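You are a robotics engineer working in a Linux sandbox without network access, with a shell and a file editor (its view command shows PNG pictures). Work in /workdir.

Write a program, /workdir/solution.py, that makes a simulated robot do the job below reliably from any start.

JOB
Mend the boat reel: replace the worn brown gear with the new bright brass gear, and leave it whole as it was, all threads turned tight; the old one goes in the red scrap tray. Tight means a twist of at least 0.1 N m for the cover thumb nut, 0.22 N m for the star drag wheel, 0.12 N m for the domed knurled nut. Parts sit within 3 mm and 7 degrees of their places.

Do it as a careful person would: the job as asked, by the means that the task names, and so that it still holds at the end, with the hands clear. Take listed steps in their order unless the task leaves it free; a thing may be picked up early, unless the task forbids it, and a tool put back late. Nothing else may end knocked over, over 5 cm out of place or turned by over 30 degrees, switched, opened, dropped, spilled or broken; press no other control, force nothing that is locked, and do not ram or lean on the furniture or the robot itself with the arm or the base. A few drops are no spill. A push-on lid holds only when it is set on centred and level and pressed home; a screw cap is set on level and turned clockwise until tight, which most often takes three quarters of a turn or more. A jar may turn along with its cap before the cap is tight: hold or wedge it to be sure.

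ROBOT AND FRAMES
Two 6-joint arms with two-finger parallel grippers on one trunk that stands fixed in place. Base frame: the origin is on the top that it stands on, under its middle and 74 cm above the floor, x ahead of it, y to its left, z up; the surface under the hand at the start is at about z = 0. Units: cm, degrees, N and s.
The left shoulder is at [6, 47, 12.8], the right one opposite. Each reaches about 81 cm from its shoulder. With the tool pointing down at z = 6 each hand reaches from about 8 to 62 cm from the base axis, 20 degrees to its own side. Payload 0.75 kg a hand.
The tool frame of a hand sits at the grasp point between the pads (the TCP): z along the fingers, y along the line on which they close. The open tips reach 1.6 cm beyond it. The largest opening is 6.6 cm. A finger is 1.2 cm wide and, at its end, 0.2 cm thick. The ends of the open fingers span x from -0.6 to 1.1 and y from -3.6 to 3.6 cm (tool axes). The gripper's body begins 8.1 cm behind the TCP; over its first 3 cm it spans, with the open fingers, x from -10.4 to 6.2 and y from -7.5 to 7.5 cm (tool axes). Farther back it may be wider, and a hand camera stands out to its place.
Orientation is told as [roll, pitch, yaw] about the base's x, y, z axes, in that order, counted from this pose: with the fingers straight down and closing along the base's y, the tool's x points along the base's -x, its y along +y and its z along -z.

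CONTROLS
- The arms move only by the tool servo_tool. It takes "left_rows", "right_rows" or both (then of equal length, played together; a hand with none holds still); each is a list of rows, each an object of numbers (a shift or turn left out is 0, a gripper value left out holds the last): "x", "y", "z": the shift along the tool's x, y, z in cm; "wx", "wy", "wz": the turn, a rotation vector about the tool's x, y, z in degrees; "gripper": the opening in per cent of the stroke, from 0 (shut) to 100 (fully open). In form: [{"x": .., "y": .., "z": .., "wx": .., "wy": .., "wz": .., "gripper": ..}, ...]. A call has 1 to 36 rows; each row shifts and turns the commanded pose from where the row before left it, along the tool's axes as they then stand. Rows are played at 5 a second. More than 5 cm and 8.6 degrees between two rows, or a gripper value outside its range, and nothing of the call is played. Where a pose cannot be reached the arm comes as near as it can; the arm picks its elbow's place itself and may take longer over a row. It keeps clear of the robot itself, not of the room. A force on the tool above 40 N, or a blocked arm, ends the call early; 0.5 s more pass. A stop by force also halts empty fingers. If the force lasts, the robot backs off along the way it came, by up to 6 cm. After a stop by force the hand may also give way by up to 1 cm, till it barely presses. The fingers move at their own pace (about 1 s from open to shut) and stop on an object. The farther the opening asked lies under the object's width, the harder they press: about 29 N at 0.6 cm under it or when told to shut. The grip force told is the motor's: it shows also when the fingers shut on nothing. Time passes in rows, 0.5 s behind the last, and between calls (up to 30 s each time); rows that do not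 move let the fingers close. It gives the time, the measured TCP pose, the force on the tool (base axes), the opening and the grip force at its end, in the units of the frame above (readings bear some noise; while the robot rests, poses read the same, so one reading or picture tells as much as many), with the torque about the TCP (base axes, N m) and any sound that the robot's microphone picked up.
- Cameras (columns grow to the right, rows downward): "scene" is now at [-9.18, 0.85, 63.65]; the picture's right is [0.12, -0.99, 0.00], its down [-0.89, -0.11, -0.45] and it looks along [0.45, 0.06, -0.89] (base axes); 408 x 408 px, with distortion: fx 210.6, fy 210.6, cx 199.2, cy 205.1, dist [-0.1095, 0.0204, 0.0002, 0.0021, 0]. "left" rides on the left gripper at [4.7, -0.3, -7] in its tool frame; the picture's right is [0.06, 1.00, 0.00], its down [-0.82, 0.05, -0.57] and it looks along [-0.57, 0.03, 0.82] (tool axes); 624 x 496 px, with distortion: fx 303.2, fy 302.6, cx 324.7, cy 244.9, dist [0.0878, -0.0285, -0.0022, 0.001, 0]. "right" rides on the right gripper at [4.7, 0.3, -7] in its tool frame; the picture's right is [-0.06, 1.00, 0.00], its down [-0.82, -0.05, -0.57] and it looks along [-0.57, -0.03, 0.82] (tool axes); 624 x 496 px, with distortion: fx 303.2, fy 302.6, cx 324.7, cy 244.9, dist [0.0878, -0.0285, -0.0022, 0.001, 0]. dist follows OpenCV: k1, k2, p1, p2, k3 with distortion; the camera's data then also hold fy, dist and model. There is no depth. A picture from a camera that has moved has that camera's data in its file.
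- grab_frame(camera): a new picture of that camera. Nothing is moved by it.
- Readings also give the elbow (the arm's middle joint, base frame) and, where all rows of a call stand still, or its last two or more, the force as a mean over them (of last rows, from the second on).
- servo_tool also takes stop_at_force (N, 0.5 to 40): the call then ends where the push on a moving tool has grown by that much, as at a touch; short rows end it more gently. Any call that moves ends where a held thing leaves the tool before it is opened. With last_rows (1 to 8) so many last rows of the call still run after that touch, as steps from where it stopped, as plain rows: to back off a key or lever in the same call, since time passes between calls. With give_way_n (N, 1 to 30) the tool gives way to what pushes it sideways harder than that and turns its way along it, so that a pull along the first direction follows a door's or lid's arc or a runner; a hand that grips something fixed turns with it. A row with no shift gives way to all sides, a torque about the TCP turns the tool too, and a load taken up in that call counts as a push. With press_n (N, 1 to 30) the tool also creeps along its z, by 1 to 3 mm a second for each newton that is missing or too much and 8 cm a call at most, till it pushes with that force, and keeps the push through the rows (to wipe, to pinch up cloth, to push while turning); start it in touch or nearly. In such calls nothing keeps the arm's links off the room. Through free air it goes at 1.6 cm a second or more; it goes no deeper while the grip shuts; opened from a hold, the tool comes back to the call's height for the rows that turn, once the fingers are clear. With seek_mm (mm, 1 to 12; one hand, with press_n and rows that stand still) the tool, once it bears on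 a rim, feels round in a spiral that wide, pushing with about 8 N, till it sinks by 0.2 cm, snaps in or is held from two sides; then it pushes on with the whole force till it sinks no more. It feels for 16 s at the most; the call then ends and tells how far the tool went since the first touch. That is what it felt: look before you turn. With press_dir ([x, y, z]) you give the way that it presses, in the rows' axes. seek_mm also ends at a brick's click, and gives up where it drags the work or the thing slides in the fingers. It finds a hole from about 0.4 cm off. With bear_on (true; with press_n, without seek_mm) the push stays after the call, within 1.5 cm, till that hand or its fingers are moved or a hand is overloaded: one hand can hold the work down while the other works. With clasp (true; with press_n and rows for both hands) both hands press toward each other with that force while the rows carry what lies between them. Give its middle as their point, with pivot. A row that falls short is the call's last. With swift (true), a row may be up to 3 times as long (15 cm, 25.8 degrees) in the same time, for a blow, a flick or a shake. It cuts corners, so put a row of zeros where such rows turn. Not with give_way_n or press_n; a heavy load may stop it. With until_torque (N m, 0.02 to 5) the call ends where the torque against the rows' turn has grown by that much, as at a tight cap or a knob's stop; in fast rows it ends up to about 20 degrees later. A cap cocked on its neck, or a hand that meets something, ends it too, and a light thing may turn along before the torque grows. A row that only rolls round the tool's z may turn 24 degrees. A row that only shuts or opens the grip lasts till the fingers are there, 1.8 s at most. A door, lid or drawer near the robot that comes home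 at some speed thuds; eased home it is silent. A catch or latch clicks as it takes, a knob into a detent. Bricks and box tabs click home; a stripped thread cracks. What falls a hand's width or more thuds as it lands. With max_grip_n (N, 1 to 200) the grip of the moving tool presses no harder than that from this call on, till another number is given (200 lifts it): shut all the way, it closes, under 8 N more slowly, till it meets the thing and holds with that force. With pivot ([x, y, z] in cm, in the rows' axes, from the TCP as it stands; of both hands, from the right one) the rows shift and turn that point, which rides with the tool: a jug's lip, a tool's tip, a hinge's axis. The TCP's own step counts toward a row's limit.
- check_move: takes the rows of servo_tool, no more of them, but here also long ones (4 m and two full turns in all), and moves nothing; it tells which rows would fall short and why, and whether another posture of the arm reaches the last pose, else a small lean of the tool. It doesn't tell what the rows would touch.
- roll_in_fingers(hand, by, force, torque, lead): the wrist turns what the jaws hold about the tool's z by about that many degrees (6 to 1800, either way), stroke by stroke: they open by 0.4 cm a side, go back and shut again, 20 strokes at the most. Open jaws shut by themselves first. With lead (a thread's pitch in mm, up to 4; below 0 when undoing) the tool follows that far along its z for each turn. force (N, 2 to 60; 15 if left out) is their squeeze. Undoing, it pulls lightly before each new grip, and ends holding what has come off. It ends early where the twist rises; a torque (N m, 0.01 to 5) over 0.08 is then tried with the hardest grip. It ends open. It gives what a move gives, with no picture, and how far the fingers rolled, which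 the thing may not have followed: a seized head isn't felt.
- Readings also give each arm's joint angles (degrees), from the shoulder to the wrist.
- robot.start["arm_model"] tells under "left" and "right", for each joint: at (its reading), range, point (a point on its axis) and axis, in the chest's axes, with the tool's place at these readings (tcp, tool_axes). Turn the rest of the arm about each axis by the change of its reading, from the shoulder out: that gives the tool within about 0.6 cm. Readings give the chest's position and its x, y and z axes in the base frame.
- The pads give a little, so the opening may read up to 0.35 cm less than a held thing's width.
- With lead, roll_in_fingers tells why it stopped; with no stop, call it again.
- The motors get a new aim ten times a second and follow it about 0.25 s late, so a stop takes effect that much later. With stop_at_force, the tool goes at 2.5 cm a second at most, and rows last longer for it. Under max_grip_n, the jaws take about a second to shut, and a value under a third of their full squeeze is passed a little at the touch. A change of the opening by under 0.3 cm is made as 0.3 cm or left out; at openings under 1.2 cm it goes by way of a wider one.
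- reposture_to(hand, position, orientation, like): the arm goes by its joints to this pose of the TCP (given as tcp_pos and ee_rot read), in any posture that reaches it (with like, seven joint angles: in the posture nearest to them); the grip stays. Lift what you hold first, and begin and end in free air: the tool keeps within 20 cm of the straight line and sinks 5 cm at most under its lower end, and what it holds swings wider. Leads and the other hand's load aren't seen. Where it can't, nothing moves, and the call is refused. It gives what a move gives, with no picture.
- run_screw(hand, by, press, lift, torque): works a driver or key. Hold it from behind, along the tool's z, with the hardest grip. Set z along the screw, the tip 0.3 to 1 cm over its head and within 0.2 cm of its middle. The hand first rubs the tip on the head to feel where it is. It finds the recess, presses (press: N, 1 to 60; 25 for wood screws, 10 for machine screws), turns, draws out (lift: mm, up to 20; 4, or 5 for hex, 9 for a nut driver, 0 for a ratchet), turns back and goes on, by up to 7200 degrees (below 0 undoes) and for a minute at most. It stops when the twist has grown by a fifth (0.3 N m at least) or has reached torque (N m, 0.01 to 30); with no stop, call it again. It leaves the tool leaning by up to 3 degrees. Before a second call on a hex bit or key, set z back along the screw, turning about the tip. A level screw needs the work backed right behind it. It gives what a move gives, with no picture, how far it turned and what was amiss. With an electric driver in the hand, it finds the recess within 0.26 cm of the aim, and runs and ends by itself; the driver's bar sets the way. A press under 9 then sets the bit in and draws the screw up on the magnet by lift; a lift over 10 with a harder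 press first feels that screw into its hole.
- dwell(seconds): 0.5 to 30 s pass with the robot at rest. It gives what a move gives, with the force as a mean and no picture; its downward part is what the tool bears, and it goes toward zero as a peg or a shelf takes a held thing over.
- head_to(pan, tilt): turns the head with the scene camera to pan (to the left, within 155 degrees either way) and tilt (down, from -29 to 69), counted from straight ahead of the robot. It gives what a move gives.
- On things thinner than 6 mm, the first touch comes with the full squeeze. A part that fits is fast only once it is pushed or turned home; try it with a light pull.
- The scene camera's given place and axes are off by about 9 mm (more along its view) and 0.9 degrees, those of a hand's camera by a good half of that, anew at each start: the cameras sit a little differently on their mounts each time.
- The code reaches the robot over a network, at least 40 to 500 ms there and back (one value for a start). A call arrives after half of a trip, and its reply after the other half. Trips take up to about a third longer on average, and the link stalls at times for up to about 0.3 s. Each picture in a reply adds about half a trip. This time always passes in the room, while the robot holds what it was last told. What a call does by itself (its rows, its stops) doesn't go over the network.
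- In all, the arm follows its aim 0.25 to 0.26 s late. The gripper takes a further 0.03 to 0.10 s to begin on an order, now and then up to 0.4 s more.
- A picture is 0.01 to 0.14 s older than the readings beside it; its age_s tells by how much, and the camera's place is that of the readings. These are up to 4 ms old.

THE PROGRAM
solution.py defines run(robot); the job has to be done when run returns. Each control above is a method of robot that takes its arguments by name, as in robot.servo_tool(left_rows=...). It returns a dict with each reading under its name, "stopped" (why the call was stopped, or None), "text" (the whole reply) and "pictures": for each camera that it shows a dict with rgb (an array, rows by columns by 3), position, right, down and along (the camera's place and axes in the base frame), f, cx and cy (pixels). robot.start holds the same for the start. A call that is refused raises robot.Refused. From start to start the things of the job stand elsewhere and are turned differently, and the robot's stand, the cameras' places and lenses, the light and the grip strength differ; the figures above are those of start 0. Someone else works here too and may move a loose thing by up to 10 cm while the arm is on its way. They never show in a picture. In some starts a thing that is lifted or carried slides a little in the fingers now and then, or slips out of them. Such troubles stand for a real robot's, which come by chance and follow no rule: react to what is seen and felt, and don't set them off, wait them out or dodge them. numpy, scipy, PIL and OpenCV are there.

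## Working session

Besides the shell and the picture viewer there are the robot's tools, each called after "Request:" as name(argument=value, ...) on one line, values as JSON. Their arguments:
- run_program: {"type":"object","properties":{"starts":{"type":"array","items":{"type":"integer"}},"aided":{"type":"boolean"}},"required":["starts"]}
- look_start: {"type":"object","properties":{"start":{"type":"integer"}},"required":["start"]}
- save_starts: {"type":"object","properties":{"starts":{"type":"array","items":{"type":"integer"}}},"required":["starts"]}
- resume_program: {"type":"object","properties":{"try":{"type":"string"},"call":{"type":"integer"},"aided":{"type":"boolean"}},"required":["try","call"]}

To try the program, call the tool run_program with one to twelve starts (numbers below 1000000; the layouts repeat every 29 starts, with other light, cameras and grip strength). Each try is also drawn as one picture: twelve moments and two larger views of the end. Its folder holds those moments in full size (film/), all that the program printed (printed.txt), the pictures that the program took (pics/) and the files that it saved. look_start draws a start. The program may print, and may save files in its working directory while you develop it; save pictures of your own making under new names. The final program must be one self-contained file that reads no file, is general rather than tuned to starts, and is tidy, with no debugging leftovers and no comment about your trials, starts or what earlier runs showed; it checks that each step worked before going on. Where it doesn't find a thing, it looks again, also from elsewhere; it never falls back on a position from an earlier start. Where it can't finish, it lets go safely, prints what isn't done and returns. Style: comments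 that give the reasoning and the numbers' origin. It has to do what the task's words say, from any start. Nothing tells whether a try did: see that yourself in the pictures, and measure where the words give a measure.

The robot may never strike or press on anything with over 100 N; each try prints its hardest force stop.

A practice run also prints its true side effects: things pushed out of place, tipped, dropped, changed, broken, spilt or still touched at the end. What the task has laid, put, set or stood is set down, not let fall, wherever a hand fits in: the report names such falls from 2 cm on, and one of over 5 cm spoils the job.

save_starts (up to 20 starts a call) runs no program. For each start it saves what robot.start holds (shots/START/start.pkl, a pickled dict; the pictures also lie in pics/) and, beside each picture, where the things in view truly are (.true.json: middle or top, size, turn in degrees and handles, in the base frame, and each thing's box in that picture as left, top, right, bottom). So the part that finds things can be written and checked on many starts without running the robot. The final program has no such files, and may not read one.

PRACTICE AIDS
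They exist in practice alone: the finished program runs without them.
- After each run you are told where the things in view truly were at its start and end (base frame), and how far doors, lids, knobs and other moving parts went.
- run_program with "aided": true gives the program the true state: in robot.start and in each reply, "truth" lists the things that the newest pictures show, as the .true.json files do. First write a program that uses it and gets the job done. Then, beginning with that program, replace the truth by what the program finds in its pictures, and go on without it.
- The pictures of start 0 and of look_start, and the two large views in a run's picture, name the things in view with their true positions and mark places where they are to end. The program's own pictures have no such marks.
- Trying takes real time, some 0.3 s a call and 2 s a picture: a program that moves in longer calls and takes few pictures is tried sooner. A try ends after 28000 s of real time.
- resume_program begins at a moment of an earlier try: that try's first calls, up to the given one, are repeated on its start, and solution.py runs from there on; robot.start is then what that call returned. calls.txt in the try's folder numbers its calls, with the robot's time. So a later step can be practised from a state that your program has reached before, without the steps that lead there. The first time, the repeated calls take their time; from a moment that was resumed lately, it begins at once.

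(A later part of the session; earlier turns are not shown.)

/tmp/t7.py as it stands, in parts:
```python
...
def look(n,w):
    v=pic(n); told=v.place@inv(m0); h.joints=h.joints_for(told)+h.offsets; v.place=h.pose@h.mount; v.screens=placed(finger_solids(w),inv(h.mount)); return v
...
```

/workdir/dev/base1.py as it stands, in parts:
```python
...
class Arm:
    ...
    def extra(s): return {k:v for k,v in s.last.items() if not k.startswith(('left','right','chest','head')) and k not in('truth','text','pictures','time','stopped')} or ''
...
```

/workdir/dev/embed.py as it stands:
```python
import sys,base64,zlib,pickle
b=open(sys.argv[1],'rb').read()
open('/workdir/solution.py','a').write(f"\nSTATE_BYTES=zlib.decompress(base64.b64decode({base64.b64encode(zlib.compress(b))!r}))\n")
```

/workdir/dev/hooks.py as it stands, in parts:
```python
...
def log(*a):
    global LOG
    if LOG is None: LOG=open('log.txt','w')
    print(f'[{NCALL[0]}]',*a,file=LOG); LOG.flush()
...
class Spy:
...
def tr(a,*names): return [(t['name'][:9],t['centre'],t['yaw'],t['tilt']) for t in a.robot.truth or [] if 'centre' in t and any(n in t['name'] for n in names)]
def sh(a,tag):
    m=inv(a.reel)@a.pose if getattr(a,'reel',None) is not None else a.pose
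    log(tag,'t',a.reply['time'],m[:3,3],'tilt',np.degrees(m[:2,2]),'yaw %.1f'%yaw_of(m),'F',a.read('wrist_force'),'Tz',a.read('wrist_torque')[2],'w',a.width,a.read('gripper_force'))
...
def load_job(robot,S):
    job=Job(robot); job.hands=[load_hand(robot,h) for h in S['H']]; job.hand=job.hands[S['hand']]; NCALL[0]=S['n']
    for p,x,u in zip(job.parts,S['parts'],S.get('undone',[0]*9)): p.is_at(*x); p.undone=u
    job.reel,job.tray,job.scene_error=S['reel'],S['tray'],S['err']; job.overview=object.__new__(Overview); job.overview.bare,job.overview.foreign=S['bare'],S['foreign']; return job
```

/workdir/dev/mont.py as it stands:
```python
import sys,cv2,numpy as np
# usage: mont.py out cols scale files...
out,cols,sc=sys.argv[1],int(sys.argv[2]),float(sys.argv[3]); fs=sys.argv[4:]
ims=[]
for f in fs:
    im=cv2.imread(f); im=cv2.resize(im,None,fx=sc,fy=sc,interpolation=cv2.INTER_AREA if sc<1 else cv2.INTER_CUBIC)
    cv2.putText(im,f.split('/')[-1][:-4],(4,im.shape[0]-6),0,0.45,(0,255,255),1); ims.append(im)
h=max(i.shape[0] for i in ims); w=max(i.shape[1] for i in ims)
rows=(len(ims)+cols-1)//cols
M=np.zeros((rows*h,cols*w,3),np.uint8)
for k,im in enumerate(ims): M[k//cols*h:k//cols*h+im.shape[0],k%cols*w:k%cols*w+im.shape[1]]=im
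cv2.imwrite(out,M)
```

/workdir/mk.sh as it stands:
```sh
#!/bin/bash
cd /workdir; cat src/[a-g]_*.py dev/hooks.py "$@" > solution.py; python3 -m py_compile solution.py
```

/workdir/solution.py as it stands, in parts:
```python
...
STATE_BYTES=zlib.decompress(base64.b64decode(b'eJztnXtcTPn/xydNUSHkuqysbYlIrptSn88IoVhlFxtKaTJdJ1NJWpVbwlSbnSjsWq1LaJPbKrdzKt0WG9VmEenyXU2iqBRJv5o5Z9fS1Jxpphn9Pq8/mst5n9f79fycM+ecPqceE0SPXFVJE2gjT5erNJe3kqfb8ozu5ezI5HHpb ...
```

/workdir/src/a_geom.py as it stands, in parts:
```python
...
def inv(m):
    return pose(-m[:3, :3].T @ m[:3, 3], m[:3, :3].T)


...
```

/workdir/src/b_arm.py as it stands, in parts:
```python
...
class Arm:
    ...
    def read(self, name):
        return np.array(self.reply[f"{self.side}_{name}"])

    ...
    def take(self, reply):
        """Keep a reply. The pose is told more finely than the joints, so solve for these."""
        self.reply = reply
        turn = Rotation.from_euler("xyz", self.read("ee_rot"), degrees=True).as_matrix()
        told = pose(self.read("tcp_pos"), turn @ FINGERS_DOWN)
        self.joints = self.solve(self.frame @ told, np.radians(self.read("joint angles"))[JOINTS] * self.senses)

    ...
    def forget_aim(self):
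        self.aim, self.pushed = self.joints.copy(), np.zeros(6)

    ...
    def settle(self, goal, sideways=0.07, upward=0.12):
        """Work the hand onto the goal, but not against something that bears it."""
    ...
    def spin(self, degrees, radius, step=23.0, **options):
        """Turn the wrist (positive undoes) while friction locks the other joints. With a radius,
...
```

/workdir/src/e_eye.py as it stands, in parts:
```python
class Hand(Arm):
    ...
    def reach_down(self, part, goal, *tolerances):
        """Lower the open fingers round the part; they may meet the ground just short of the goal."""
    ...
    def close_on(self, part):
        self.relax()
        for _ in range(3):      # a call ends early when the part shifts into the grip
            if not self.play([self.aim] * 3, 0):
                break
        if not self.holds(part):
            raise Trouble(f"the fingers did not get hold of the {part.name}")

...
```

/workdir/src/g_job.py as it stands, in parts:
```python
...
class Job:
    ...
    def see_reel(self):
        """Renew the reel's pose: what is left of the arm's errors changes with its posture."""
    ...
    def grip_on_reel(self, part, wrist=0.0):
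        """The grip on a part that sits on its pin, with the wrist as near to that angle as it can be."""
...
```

Request:
resume_program(try="052_start2004", call=23, aided=true)

```text
start 2004: the program ran to its end; ended at 50 s after 29 calls; force stops 0; side effects: bt nut is still touched; picture: runs/060_start2004/film.png
truly, at the start (base frame, cm): bright brass gear middle [20.4, -16.9, 1.6], turned -31.0 degrees; gear case cover middle [22.0, 1.0, 9.9], turned -90.0 degrees; twin knob handle middle [22.0, -0.3, 15.6], turned -90.0 degrees; cover thumb nut middle [24.1, 3.8, 11.3], turned -90.0 degrees; cover thumb nut middle [19.9, 3.8, 11.3], turned -90.0 degrees; star drag wheel middle [22.0, -0.5, 13.2], turned -90.0 degrees; domed knurled nut middle [22.0, -0.3, 15.3], turned -90.0 degrees; red scrap tray top [21.3, 18.0, 0.4], turned -90.0 degrees; red scrap tray middle [21.3, 18.0, 1.1], turned -90.0 degrees; yellow parts board middle [22.9, -22.3, 0.9], turned -91.0 degrees; surf reel spool middle [30.8, 38.8, 3.0], turned -90.0 degrees; leaflet middle [53.4, 1.3, 13.3], turned -92.0 degrees; clutch hood middle [20.3, 38.5, 1.7], turned -90.0 degrees; white parts board middle [27.2, 45.0, 0.8], turned -90.0 degrees; roller clutch middle [19.8, 46.2, 1.6], turned -90.0 degrees; surf reel rotor middle [30.6, 50.5, 3.7], turned -90.0 degrees
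truly, at the end (base frame, cm): bright brass gear middle [20.4, -16.9, 1.6], turned -31.0 degrees; gear case cover middle [22.0, 1.0, 9.9], turned -90.0 degrees; white spacer sleeve middle [22.0, -0.3, 11.5], turned -90.0 degrees; twin knob handle middle [22.0, -0.3, 15.6], turned -90.0 degrees; cover thumb nut middle [24.1, 3.8, 11.3], turned -90.0 degrees; cover thumb nut middle [19.9, 3.8, 11.3], turned -90.0 degrees; star drag wheel middle [22.0, -0.5, 13.2], turned -90.0 degrees; domed knurled nut middle [22.0, -0.3, 15.3], turned -64.0 degrees; red scrap tray top [21.3, 18.0, 0.4], turned -90.0 degrees; red scrap tray middle [21.3, 18.0, 1.1], turned -90.0 degrees; yellow parts board middle [22.9, -22.3, 0.9], turned -91.0 degrees; leaflet middle [53.4, 1.3, 13.3], turned -92.0 degrees; clutch hood middle [20.3, 38.5, 1.7], turned -90.0 degrees; surf reel spool middle [30.8, 38.8, 3.0], turned -90.0 degrees
[26] reel p0026 0.84 [-0.02  0.02  0.01 -0.14 -0.05 -0.02]
[26] onpin p0026 domed nut 0.96 [ 0.    0.    0.03  0.21  0.3  -0.58] TRUE [22.0, -0.3, 15.3] y-90 t0
[34] seen t 40.5 [-0.06 -0.01 16.36] tilt [-0.37  1.06] yaw -151.6 F [  6.1 -15.8   3.9] Tz 0.01 w 1.94 30.4
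[36] -81.4 -88.0 -0.1 1.94 [-0.06 -0.01 16.37]
[38] -79.1 -86.0 -0.14 1.94 [-0.06 -0.01 16.37]
[40] -77.4 -85.0 -0.08 1.94 [-0.06 -0.02 16.37]
[42] -74.1 -81.0 -0.09 1.94 [-0.06 -0.02 16.37]
[44] -71.0 -78.0 -0.1 1.94 [-0.06 -0.02 16.37]
[46] -68.1 -75.0 -0.1 1.94 [-0.06 -0.02 16.37]
[48] -65.0 -72.0 -0.07 1.94 [-0.05 -0.02 16.37]
[50] -61.0 -68.0 -0.06 1.94 [-0.05 -0.02 16.37]
[52] -57.0 -64.0 -0.02 1.94 [-0.05 -0.02 16.37]
```

```bash
cd /workdir && cat > /tmp/probe.py <<'E'
def run(robot):
    robot=Spy(robot); S=pickle.loads(STATE_BYTES); job=load_job(robot,S); h=job.hand; h.take(robot.start); h.forget_aim()
    log(extra(robot.start)); job.see_reel(); sh(h,'at'); part=job.stack[0]
    h.settle(job.grip_on_reel(part,-83),.06,.06); h.close_on(part); sh(h,'closed')
    for k in [3,3,4,4]:
        h.spin(k,0,4); v=h.look(); log(round(h.wrist,1),tr(h,'domed')[0][2],h.read('wrist_torque')[2],h.width,(inv(h.reel)@h.pose)[:3,3])
    print(open('log.txt').read())
E
./mk.sh /tmp/probe.py; python3 dev/embed.py runs/053_start2004/state_0.pkl; python3 dev/mont.py m.png 3 1 runs/056_start2004/p0024.png runs/059_start2004/p0024.png runs/056_start2004/p0044.png
```

```text
(no output)
```

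Request:
resume_program(try="052_start2004", call=36, aided=true)

```text
start 2004: the program ran to its end; ended at 56 s after 19 calls; force stops 0; side effects: bt nut is still touched; picture: runs/061_start2004/film.png
truly, at the start (base frame, cm): bright brass gear middle [20.4, -16.9, 1.6], turned -31.0 degrees; gear case cover middle [22.0, 1.0, 9.9], turned -90.0 degrees; twin knob handle middle [22.0, -0.3, 15.6], turned -90.0 degrees; cover thumb nut middle [24.1, 3.8, 11.3], turned -90.0 degrees; cover thumb nut middle [19.9, 3.8, 11.3], turned -90.0 degrees; star drag wheel middle [22.0, -0.5, 13.2], turned -90.0 degrees; domed knurled nut middle [22.0, -0.3, 15.3], turned -90.0 degrees; red scrap tray top [21.3, 18.0, 0.4], turned -90.0 degrees; red scrap tray middle [21.3, 18.0, 1.1], turned -90.0 degrees; yellow parts board middle [22.9, -22.3, 0.9], turned -91.0 degrees; surf reel spool middle [30.8, 38.8, 3.0], turned -90.0 degrees; leaflet middle [53.4, 1.3, 13.3], turned -92.0 degrees; clutch hood middle [20.3, 38.5, 1.7], turned -90.0 degrees; white parts board middle [27.2, 45.0, 0.8], turned -90.0 degrees; roller clutch middle [19.8, 46.2, 1.6], turned -90.0 degrees; surf reel rotor middle [30.6, 50.5, 3.7], turned -90.0 degrees
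truly, at the end (base frame, cm): bright brass gear middle [20.4, -16.9, 1.6], turned -31.0 degrees; gear case cover middle [22.0, 1.0, 9.9], turned -90.0 degrees; white spacer sleeve middle [22.0, -0.3, 11.5], turned -90.0 degrees; twin knob handle middle [22.0, -0.3, 15.6], turned -90.0 degrees; cover thumb nut middle [24.1, 3.8, 11.3], turned -90.0 degrees; cover thumb nut middle [19.9, 3.8, 11.3], turned -90.0 degrees; star drag wheel middle [22.0, -0.5, 13.2], turned -90.0 degrees; domed knurled nut middle [22.0, -0.3, 15.3], turned -89.0 degrees; red scrap tray top [21.3, 18.0, 0.4], turned -90.0 degrees; red scrap tray middle [21.3, 18.0, 1.1], turned -90.0 degrees; yellow parts board middle [22.9, -22.3, 0.9], turned -91.0 degrees; leaflet middle [53.4, 1.3, 13.3], turned -92.0 degrees; clutch hood middle [20.3, 38.5, 1.7], turned -90.0 degrees; surf reel spool middle [30.8, 38.8, 3.0], turned -90.0 degrees
[23] 
[24] reel p0024 0.85 [ 0.01  0.05  0.05 -0.2  -0.05 -0.15]
[24] at t 42.1 [-0.04 -0.06 16.5 ] tilt [-0.35  0.81] yaw -151.2 F [ 0.7 -3.4 -2.4] Tz 0.02 w 3.2 0.0
[34] closed t 51.3 [-0.09 -0.03 16.33] tilt [-0.03 -0.12] yaw -154.4 F [ 3.8 -7.7  2.2] Tz 0.02 w 1.95 30.2
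[36] -83.8 -90.0 -0.18 1.94 [-0.08 -0.03 16.33]
[38] -80.9 -90.0 -0.21 1.96 [-0.05 -0.01 16.33]
[40] -77.3 -90.0 -0.31 1.96 [ 0.02  0.   16.35]
[42] -73.3 -89.0 -0.31 1.96 [ 0.06  0.04 16.35]
```

View /workdir/m.png

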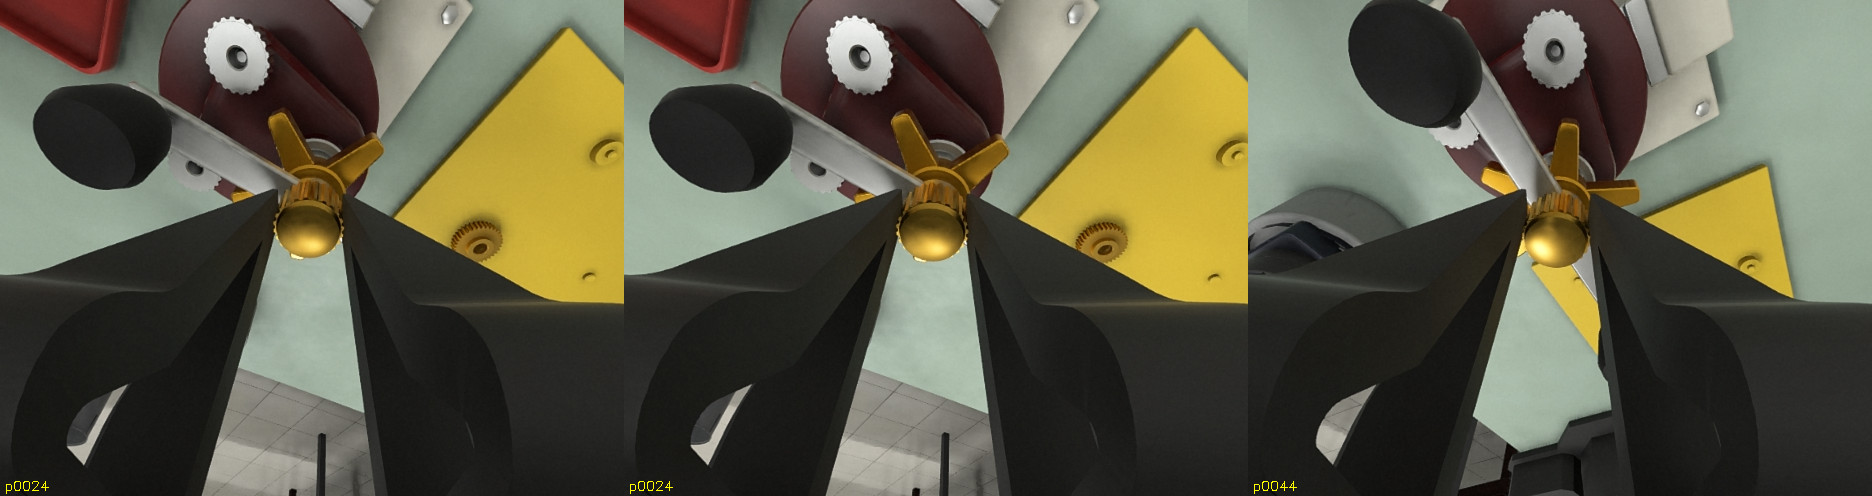

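```bash
cd /workdir && cat > /tmp/probe.py <<'E'
def run(robot):
    robot=Spy(robot); S=pickle.loads(STATE_BYTES); job=load_job(robot,S); h=job.hand; h.take(robot.start); h.forget_aim()
    log(extra(robot.start)); job.see_reel(); sh(h,'at'); part=job.stack[0]
    log([t for t in robot.truth if 'domed' in t['name'] or 'twin' in t['name']])
    g=job.grip_on_reel(part,-80); h.reach_down(part,g); h.close_on(part); sh(h,'closed')
    for k in [3,3,4,4]:
        h.spin(k,0,4); v=h.look(); log(round(h.wrist,1),tr(h,'domed')[0][2],h.read('wrist_torque')[2],h.width,(inv(h.reel)@h.pose)[:3,3])
    print(open('log.txt').read())
E
./mk.sh /tmp/probe.py; python3 dev/embed.py runs/053_start2004/state_0.pkl
```

```text
(no output)
```

Request:
resume_program(try="052_start2004", call=27, aided=true)

```text
start 2004: the program ran to its end; ended at 48 s after 19 calls; force stops 0; side effects: bt nut is still touched; picture: runs/062_start2004/film.png
truly, at the start (base frame, cm): bright brass gear middle [20.4, -16.9, 1.6], turned -31.0 degrees; gear case cover middle [22.0, 1.0, 9.9], turned -90.0 degrees; twin knob handle middle [22.0, -0.3, 15.6], turned -90.0 degrees; cover thumb nut middle [24.1, 3.8, 11.3], turned -90.0 degrees; cover thumb nut middle [19.9, 3.8, 11.3], turned -90.0 degrees; star drag wheel middle [22.0, -0.5, 13.2], turned -90.0 degrees; domed knurled nut middle [22.0, -0.3, 15.3], turned -90.0 degrees; red scrap tray top [21.3, 18.0, 0.4], turned -90.0 degrees; red scrap tray middle [21.3, 18.0, 1.1], turned -90.0 degrees; yellow parts board middle [22.9, -22.3, 0.9], turned -91.0 degrees; surf reel spool middle [30.8, 38.8, 3.0], turned -90.0 degrees; leaflet middle [53.4, 1.3, 13.3], turned -92.0 degrees; clutch hood middle [20.3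, 38.5, 1.7], turned -90.0 degrees; white parts board middle [27.2, 45.0, 0.8], turned -90.0 degrees; roller clutch middle [19.8, 46.2, 1.6], turned -90.0 degrees; surf reel rotor middle [30.6, 50.5, 3.7], turned -90.0 degrees
truly, at the end (base frame, cm): bright brass gear middle [20.4, -16.9, 1.6], turned -31.0 degrees; gear case cover middle [22.0, 1.0, 9.9], turned -90.0 degrees; white spacer sleeve middle [22.0, -0.3, 11.5], turned -90.0 degrees; twin knob handle middle [22.0, -0.3, 15.6], turned -90.0 degrees; cover thumb nut middle [24.1, 3.8, 11.3], turned -90.0 degrees; cover thumb nut middle [19.9, 3.8, 11.3], turned -90.0 degrees; star drag wheel middle [22.0, -0.5, 13.2], turned -90.0 degrees; domed knurled nut middle [22.0, -0.3, 15.3], turned -76.0 degrees; red scrap tray top [21.3, 18.0, 0.4], turned -90.0 degrees; red scrap tray middle [21.3, 18.0, 1.1], turned -90.0 degrees; yellow parts board middle [22.9, -22.3, 0.9], turned -91.0 degrees; leaflet middle [53.4, 1.3, 13.3], turned -92.0 degrees; clutch hood middle [20.3, 38.5, 1.7], turned -90.0 degrees; surf reel spool middle [30.8, 38.8, 3.0], turned -90.0 degrees
[23] 
[24] reel p0024 0.85 [ 0.01  0.02  0.03 -0.12 -0.07 -0.05]
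[24] at t 34.7 [ 0.39 -0.32 20.05] tilt [ 0.23 -0.21] yaw -151.0 F [ 0.5 -4.1  5.5] Tz 0.06 w 3.2 0.3
[24] [{'name': 'twin knob handle', 'centre': [22.0, -0.3, 15.6], 'size': [12.3, 2.1, 3.3], 'yaw': -90.0, 'tilt': 0, 'foot_top_z': [13.9, 17.2]}, {'name': 'domed knurled nut', 'centre': [22.0, -0.3, 15.3], 'size': [2.1, 2.1, 1.6], 'yaw': -90.0, 'tilt': 0, 'foot_top_z': [14.5, 16.0]}]
[34] closed t 44.0 [-0.02  0.02 16.39] tilt [-0.01 -0.22] yaw -151.3 F [-1.2  2.4 -0.7] Tz 0.01 w 1.96 30.2
[36] -80.5 -88.0 -0.14 1.96 [-0.02  0.03 16.4 ]
[38] -77.2 -84.0 -0.11 1.96 [-0.02  0.03 16.4 ]
[40] -73.1 -80.0 -0.06 1.96 [-0.02  0.03 16.4 ]
[42] -68.9 -76.0 -0.1 1.96 [-0.02  0.03 16.4 ]
```

Request:
resume_program(try="052_start2004", call=32, aided=true)

```text
start 2004: the program ran to its end; ended at 55 s after 22 calls; force stops 0; side effects: bt nut is still touched; picture: runs/063_start2004/film.png
truly, at the start (base frame, cm): bright brass gear middle [20.4, -16.9, 1.6], turned -31.0 degrees; gear case cover middle [22.0, 1.0, 9.9], turned -90.0 degrees; twin knob handle middle [22.0, -0.3, 15.6], turned -90.0 degrees; cover thumb nut middle [24.1, 3.8, 11.3], turned -90.0 degrees; cover thumb nut middle [19.9, 3.8, 11.3], turned -90.0 degrees; star drag wheel middle [22.0, -0.5, 13.2], turned -90.0 degrees; domed knurled nut middle [22.0, -0.3, 15.3], turned -90.0 degrees; red scrap tray top [21.3, 18.0, 0.4], turned -90.0 degrees; red scrap tray middle [21.3, 18.0, 1.1], turned -90.0 degrees; yellow parts board middle [22.9, -22.3, 0.9], turned -91.0 degrees; surf reel spool middle [30.8, 38.8, 3.0], turned -90.0 degrees; leaflet middle [53.4, 1.3, 13.3], turned -92.0 degrees; clutch hood middle [20.3, 38.5, 1.7], turned -90.0 degrees; white parts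 board middle [27.2, 45.0, 0.8], turned -90.0 degrees; roller clutch middle [19.8, 46.2, 1.6], turned -90.0 degrees; surf reel rotor middle [30.6, 50.5, 3.7], turned -90.0 degrees
truly, at the end (base frame, cm): bright brass gear middle [20.4, -16.9, 1.6], turned -31.0 degrees; gear case cover middle [22.0, 1.0, 9.9], turned -90.0 degrees; white spacer sleeve middle [22.0, -0.3, 11.5], turned -90.0 degrees; twin knob handle middle [22.0, -0.3, 15.6], turned -90.0 degrees; cover thumb nut middle [24.1, 3.8, 11.3], turned -90.0 degrees; cover thumb nut middle [19.9, 3.8, 11.3], turned -90.0 degrees; star drag wheel middle [22.0, -0.5, 13.2], turned -90.0 degrees; domed knurled nut middle [22.0, -0.3, 15.3], turned -89.0 degrees; red scrap tray top [21.3, 18.0, 0.4], turned -90.0 degrees; red scrap tray middle [21.3, 18.0, 1.1], turned -90.0 degrees; yellow parts board middle [22.9, -22.3, 0.9], turned -91.0 degrees; leaflet middle [53.4, 1.3, 13.3], turned -92.0 degrees; clutch hood middle [20.3, 38.5, 1.7], turned -90.0 degrees; surf reel spool middle [30.8, 38.8, 3.0], turned -90.0 degrees
[23] 
[24] reel p0024 0.8 [ 0.    0.04  0.04 -0.14 -0.08 -0.11]
[24] at t 38.9 [-0.04  0.   16.09] tilt [-0.56  0.88] yaw -151.1 F [  4.6 -16.9   4.7] Tz 0.05 w 3.2 0.0
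[24] [{'name': 'twin knob handle', 'centre': [22.0, -0.3, 15.6], 'size': [12.3, 2.1, 3.3], 'yaw': -90.0, 'tilt': 0, 'foot_top_z': [13.9, 17.2]}, {'name': 'domed knurled nut', 'centre': [22.0, -0.3, 15.3], 'size': [2.1, 2.1, 1.6], 'yaw': -90.0, 'tilt': 0, 'foot_top_z': [14.5, 16.0]}]
[37] closed t 50.6 [-0.02 -0.02 16.59] tilt [-0.2  -0.06] yaw -151.3 F [ 3.4 -9.7  5.8] Tz -0.02 w 1.96 30.1
[39] -80.8 -90.0 -0.2 1.96 [-0.02 -0.01 16.59]
[41] -78.1 -90.0 -0.26 1.96 [ 0.01  0.01 16.58]
[43] -74.0 -90.0 -0.32 1.96 [ 0.1   0.05 16.57]
[45] -70.5 -89.0 -0.33 1.96 [ 0.14  0.09 16.57]
```

```bash
cd /workdir && ls && ls runs | tail -5 && wc -l src/*.py && diff -r src backup/src_052 && echo same
```

```text
__pycache__
backup
dev
final.sh
m.png
m2.png
mk.sh
pics
runs
shots
solution.py
src
start0
summ.py
059_start2004
060_start2004
061_start2004
062_start2004
063_start2004
  112 src/a_geom.py
  293 src/b_arm.py
  381 src/c_vision.py
  118 src/d_models.py
   61 src/e_eye.py
  171 src/f_bench.py
  688 src/g_job.py
   14 src/h_run.py
 1838 total
same
```

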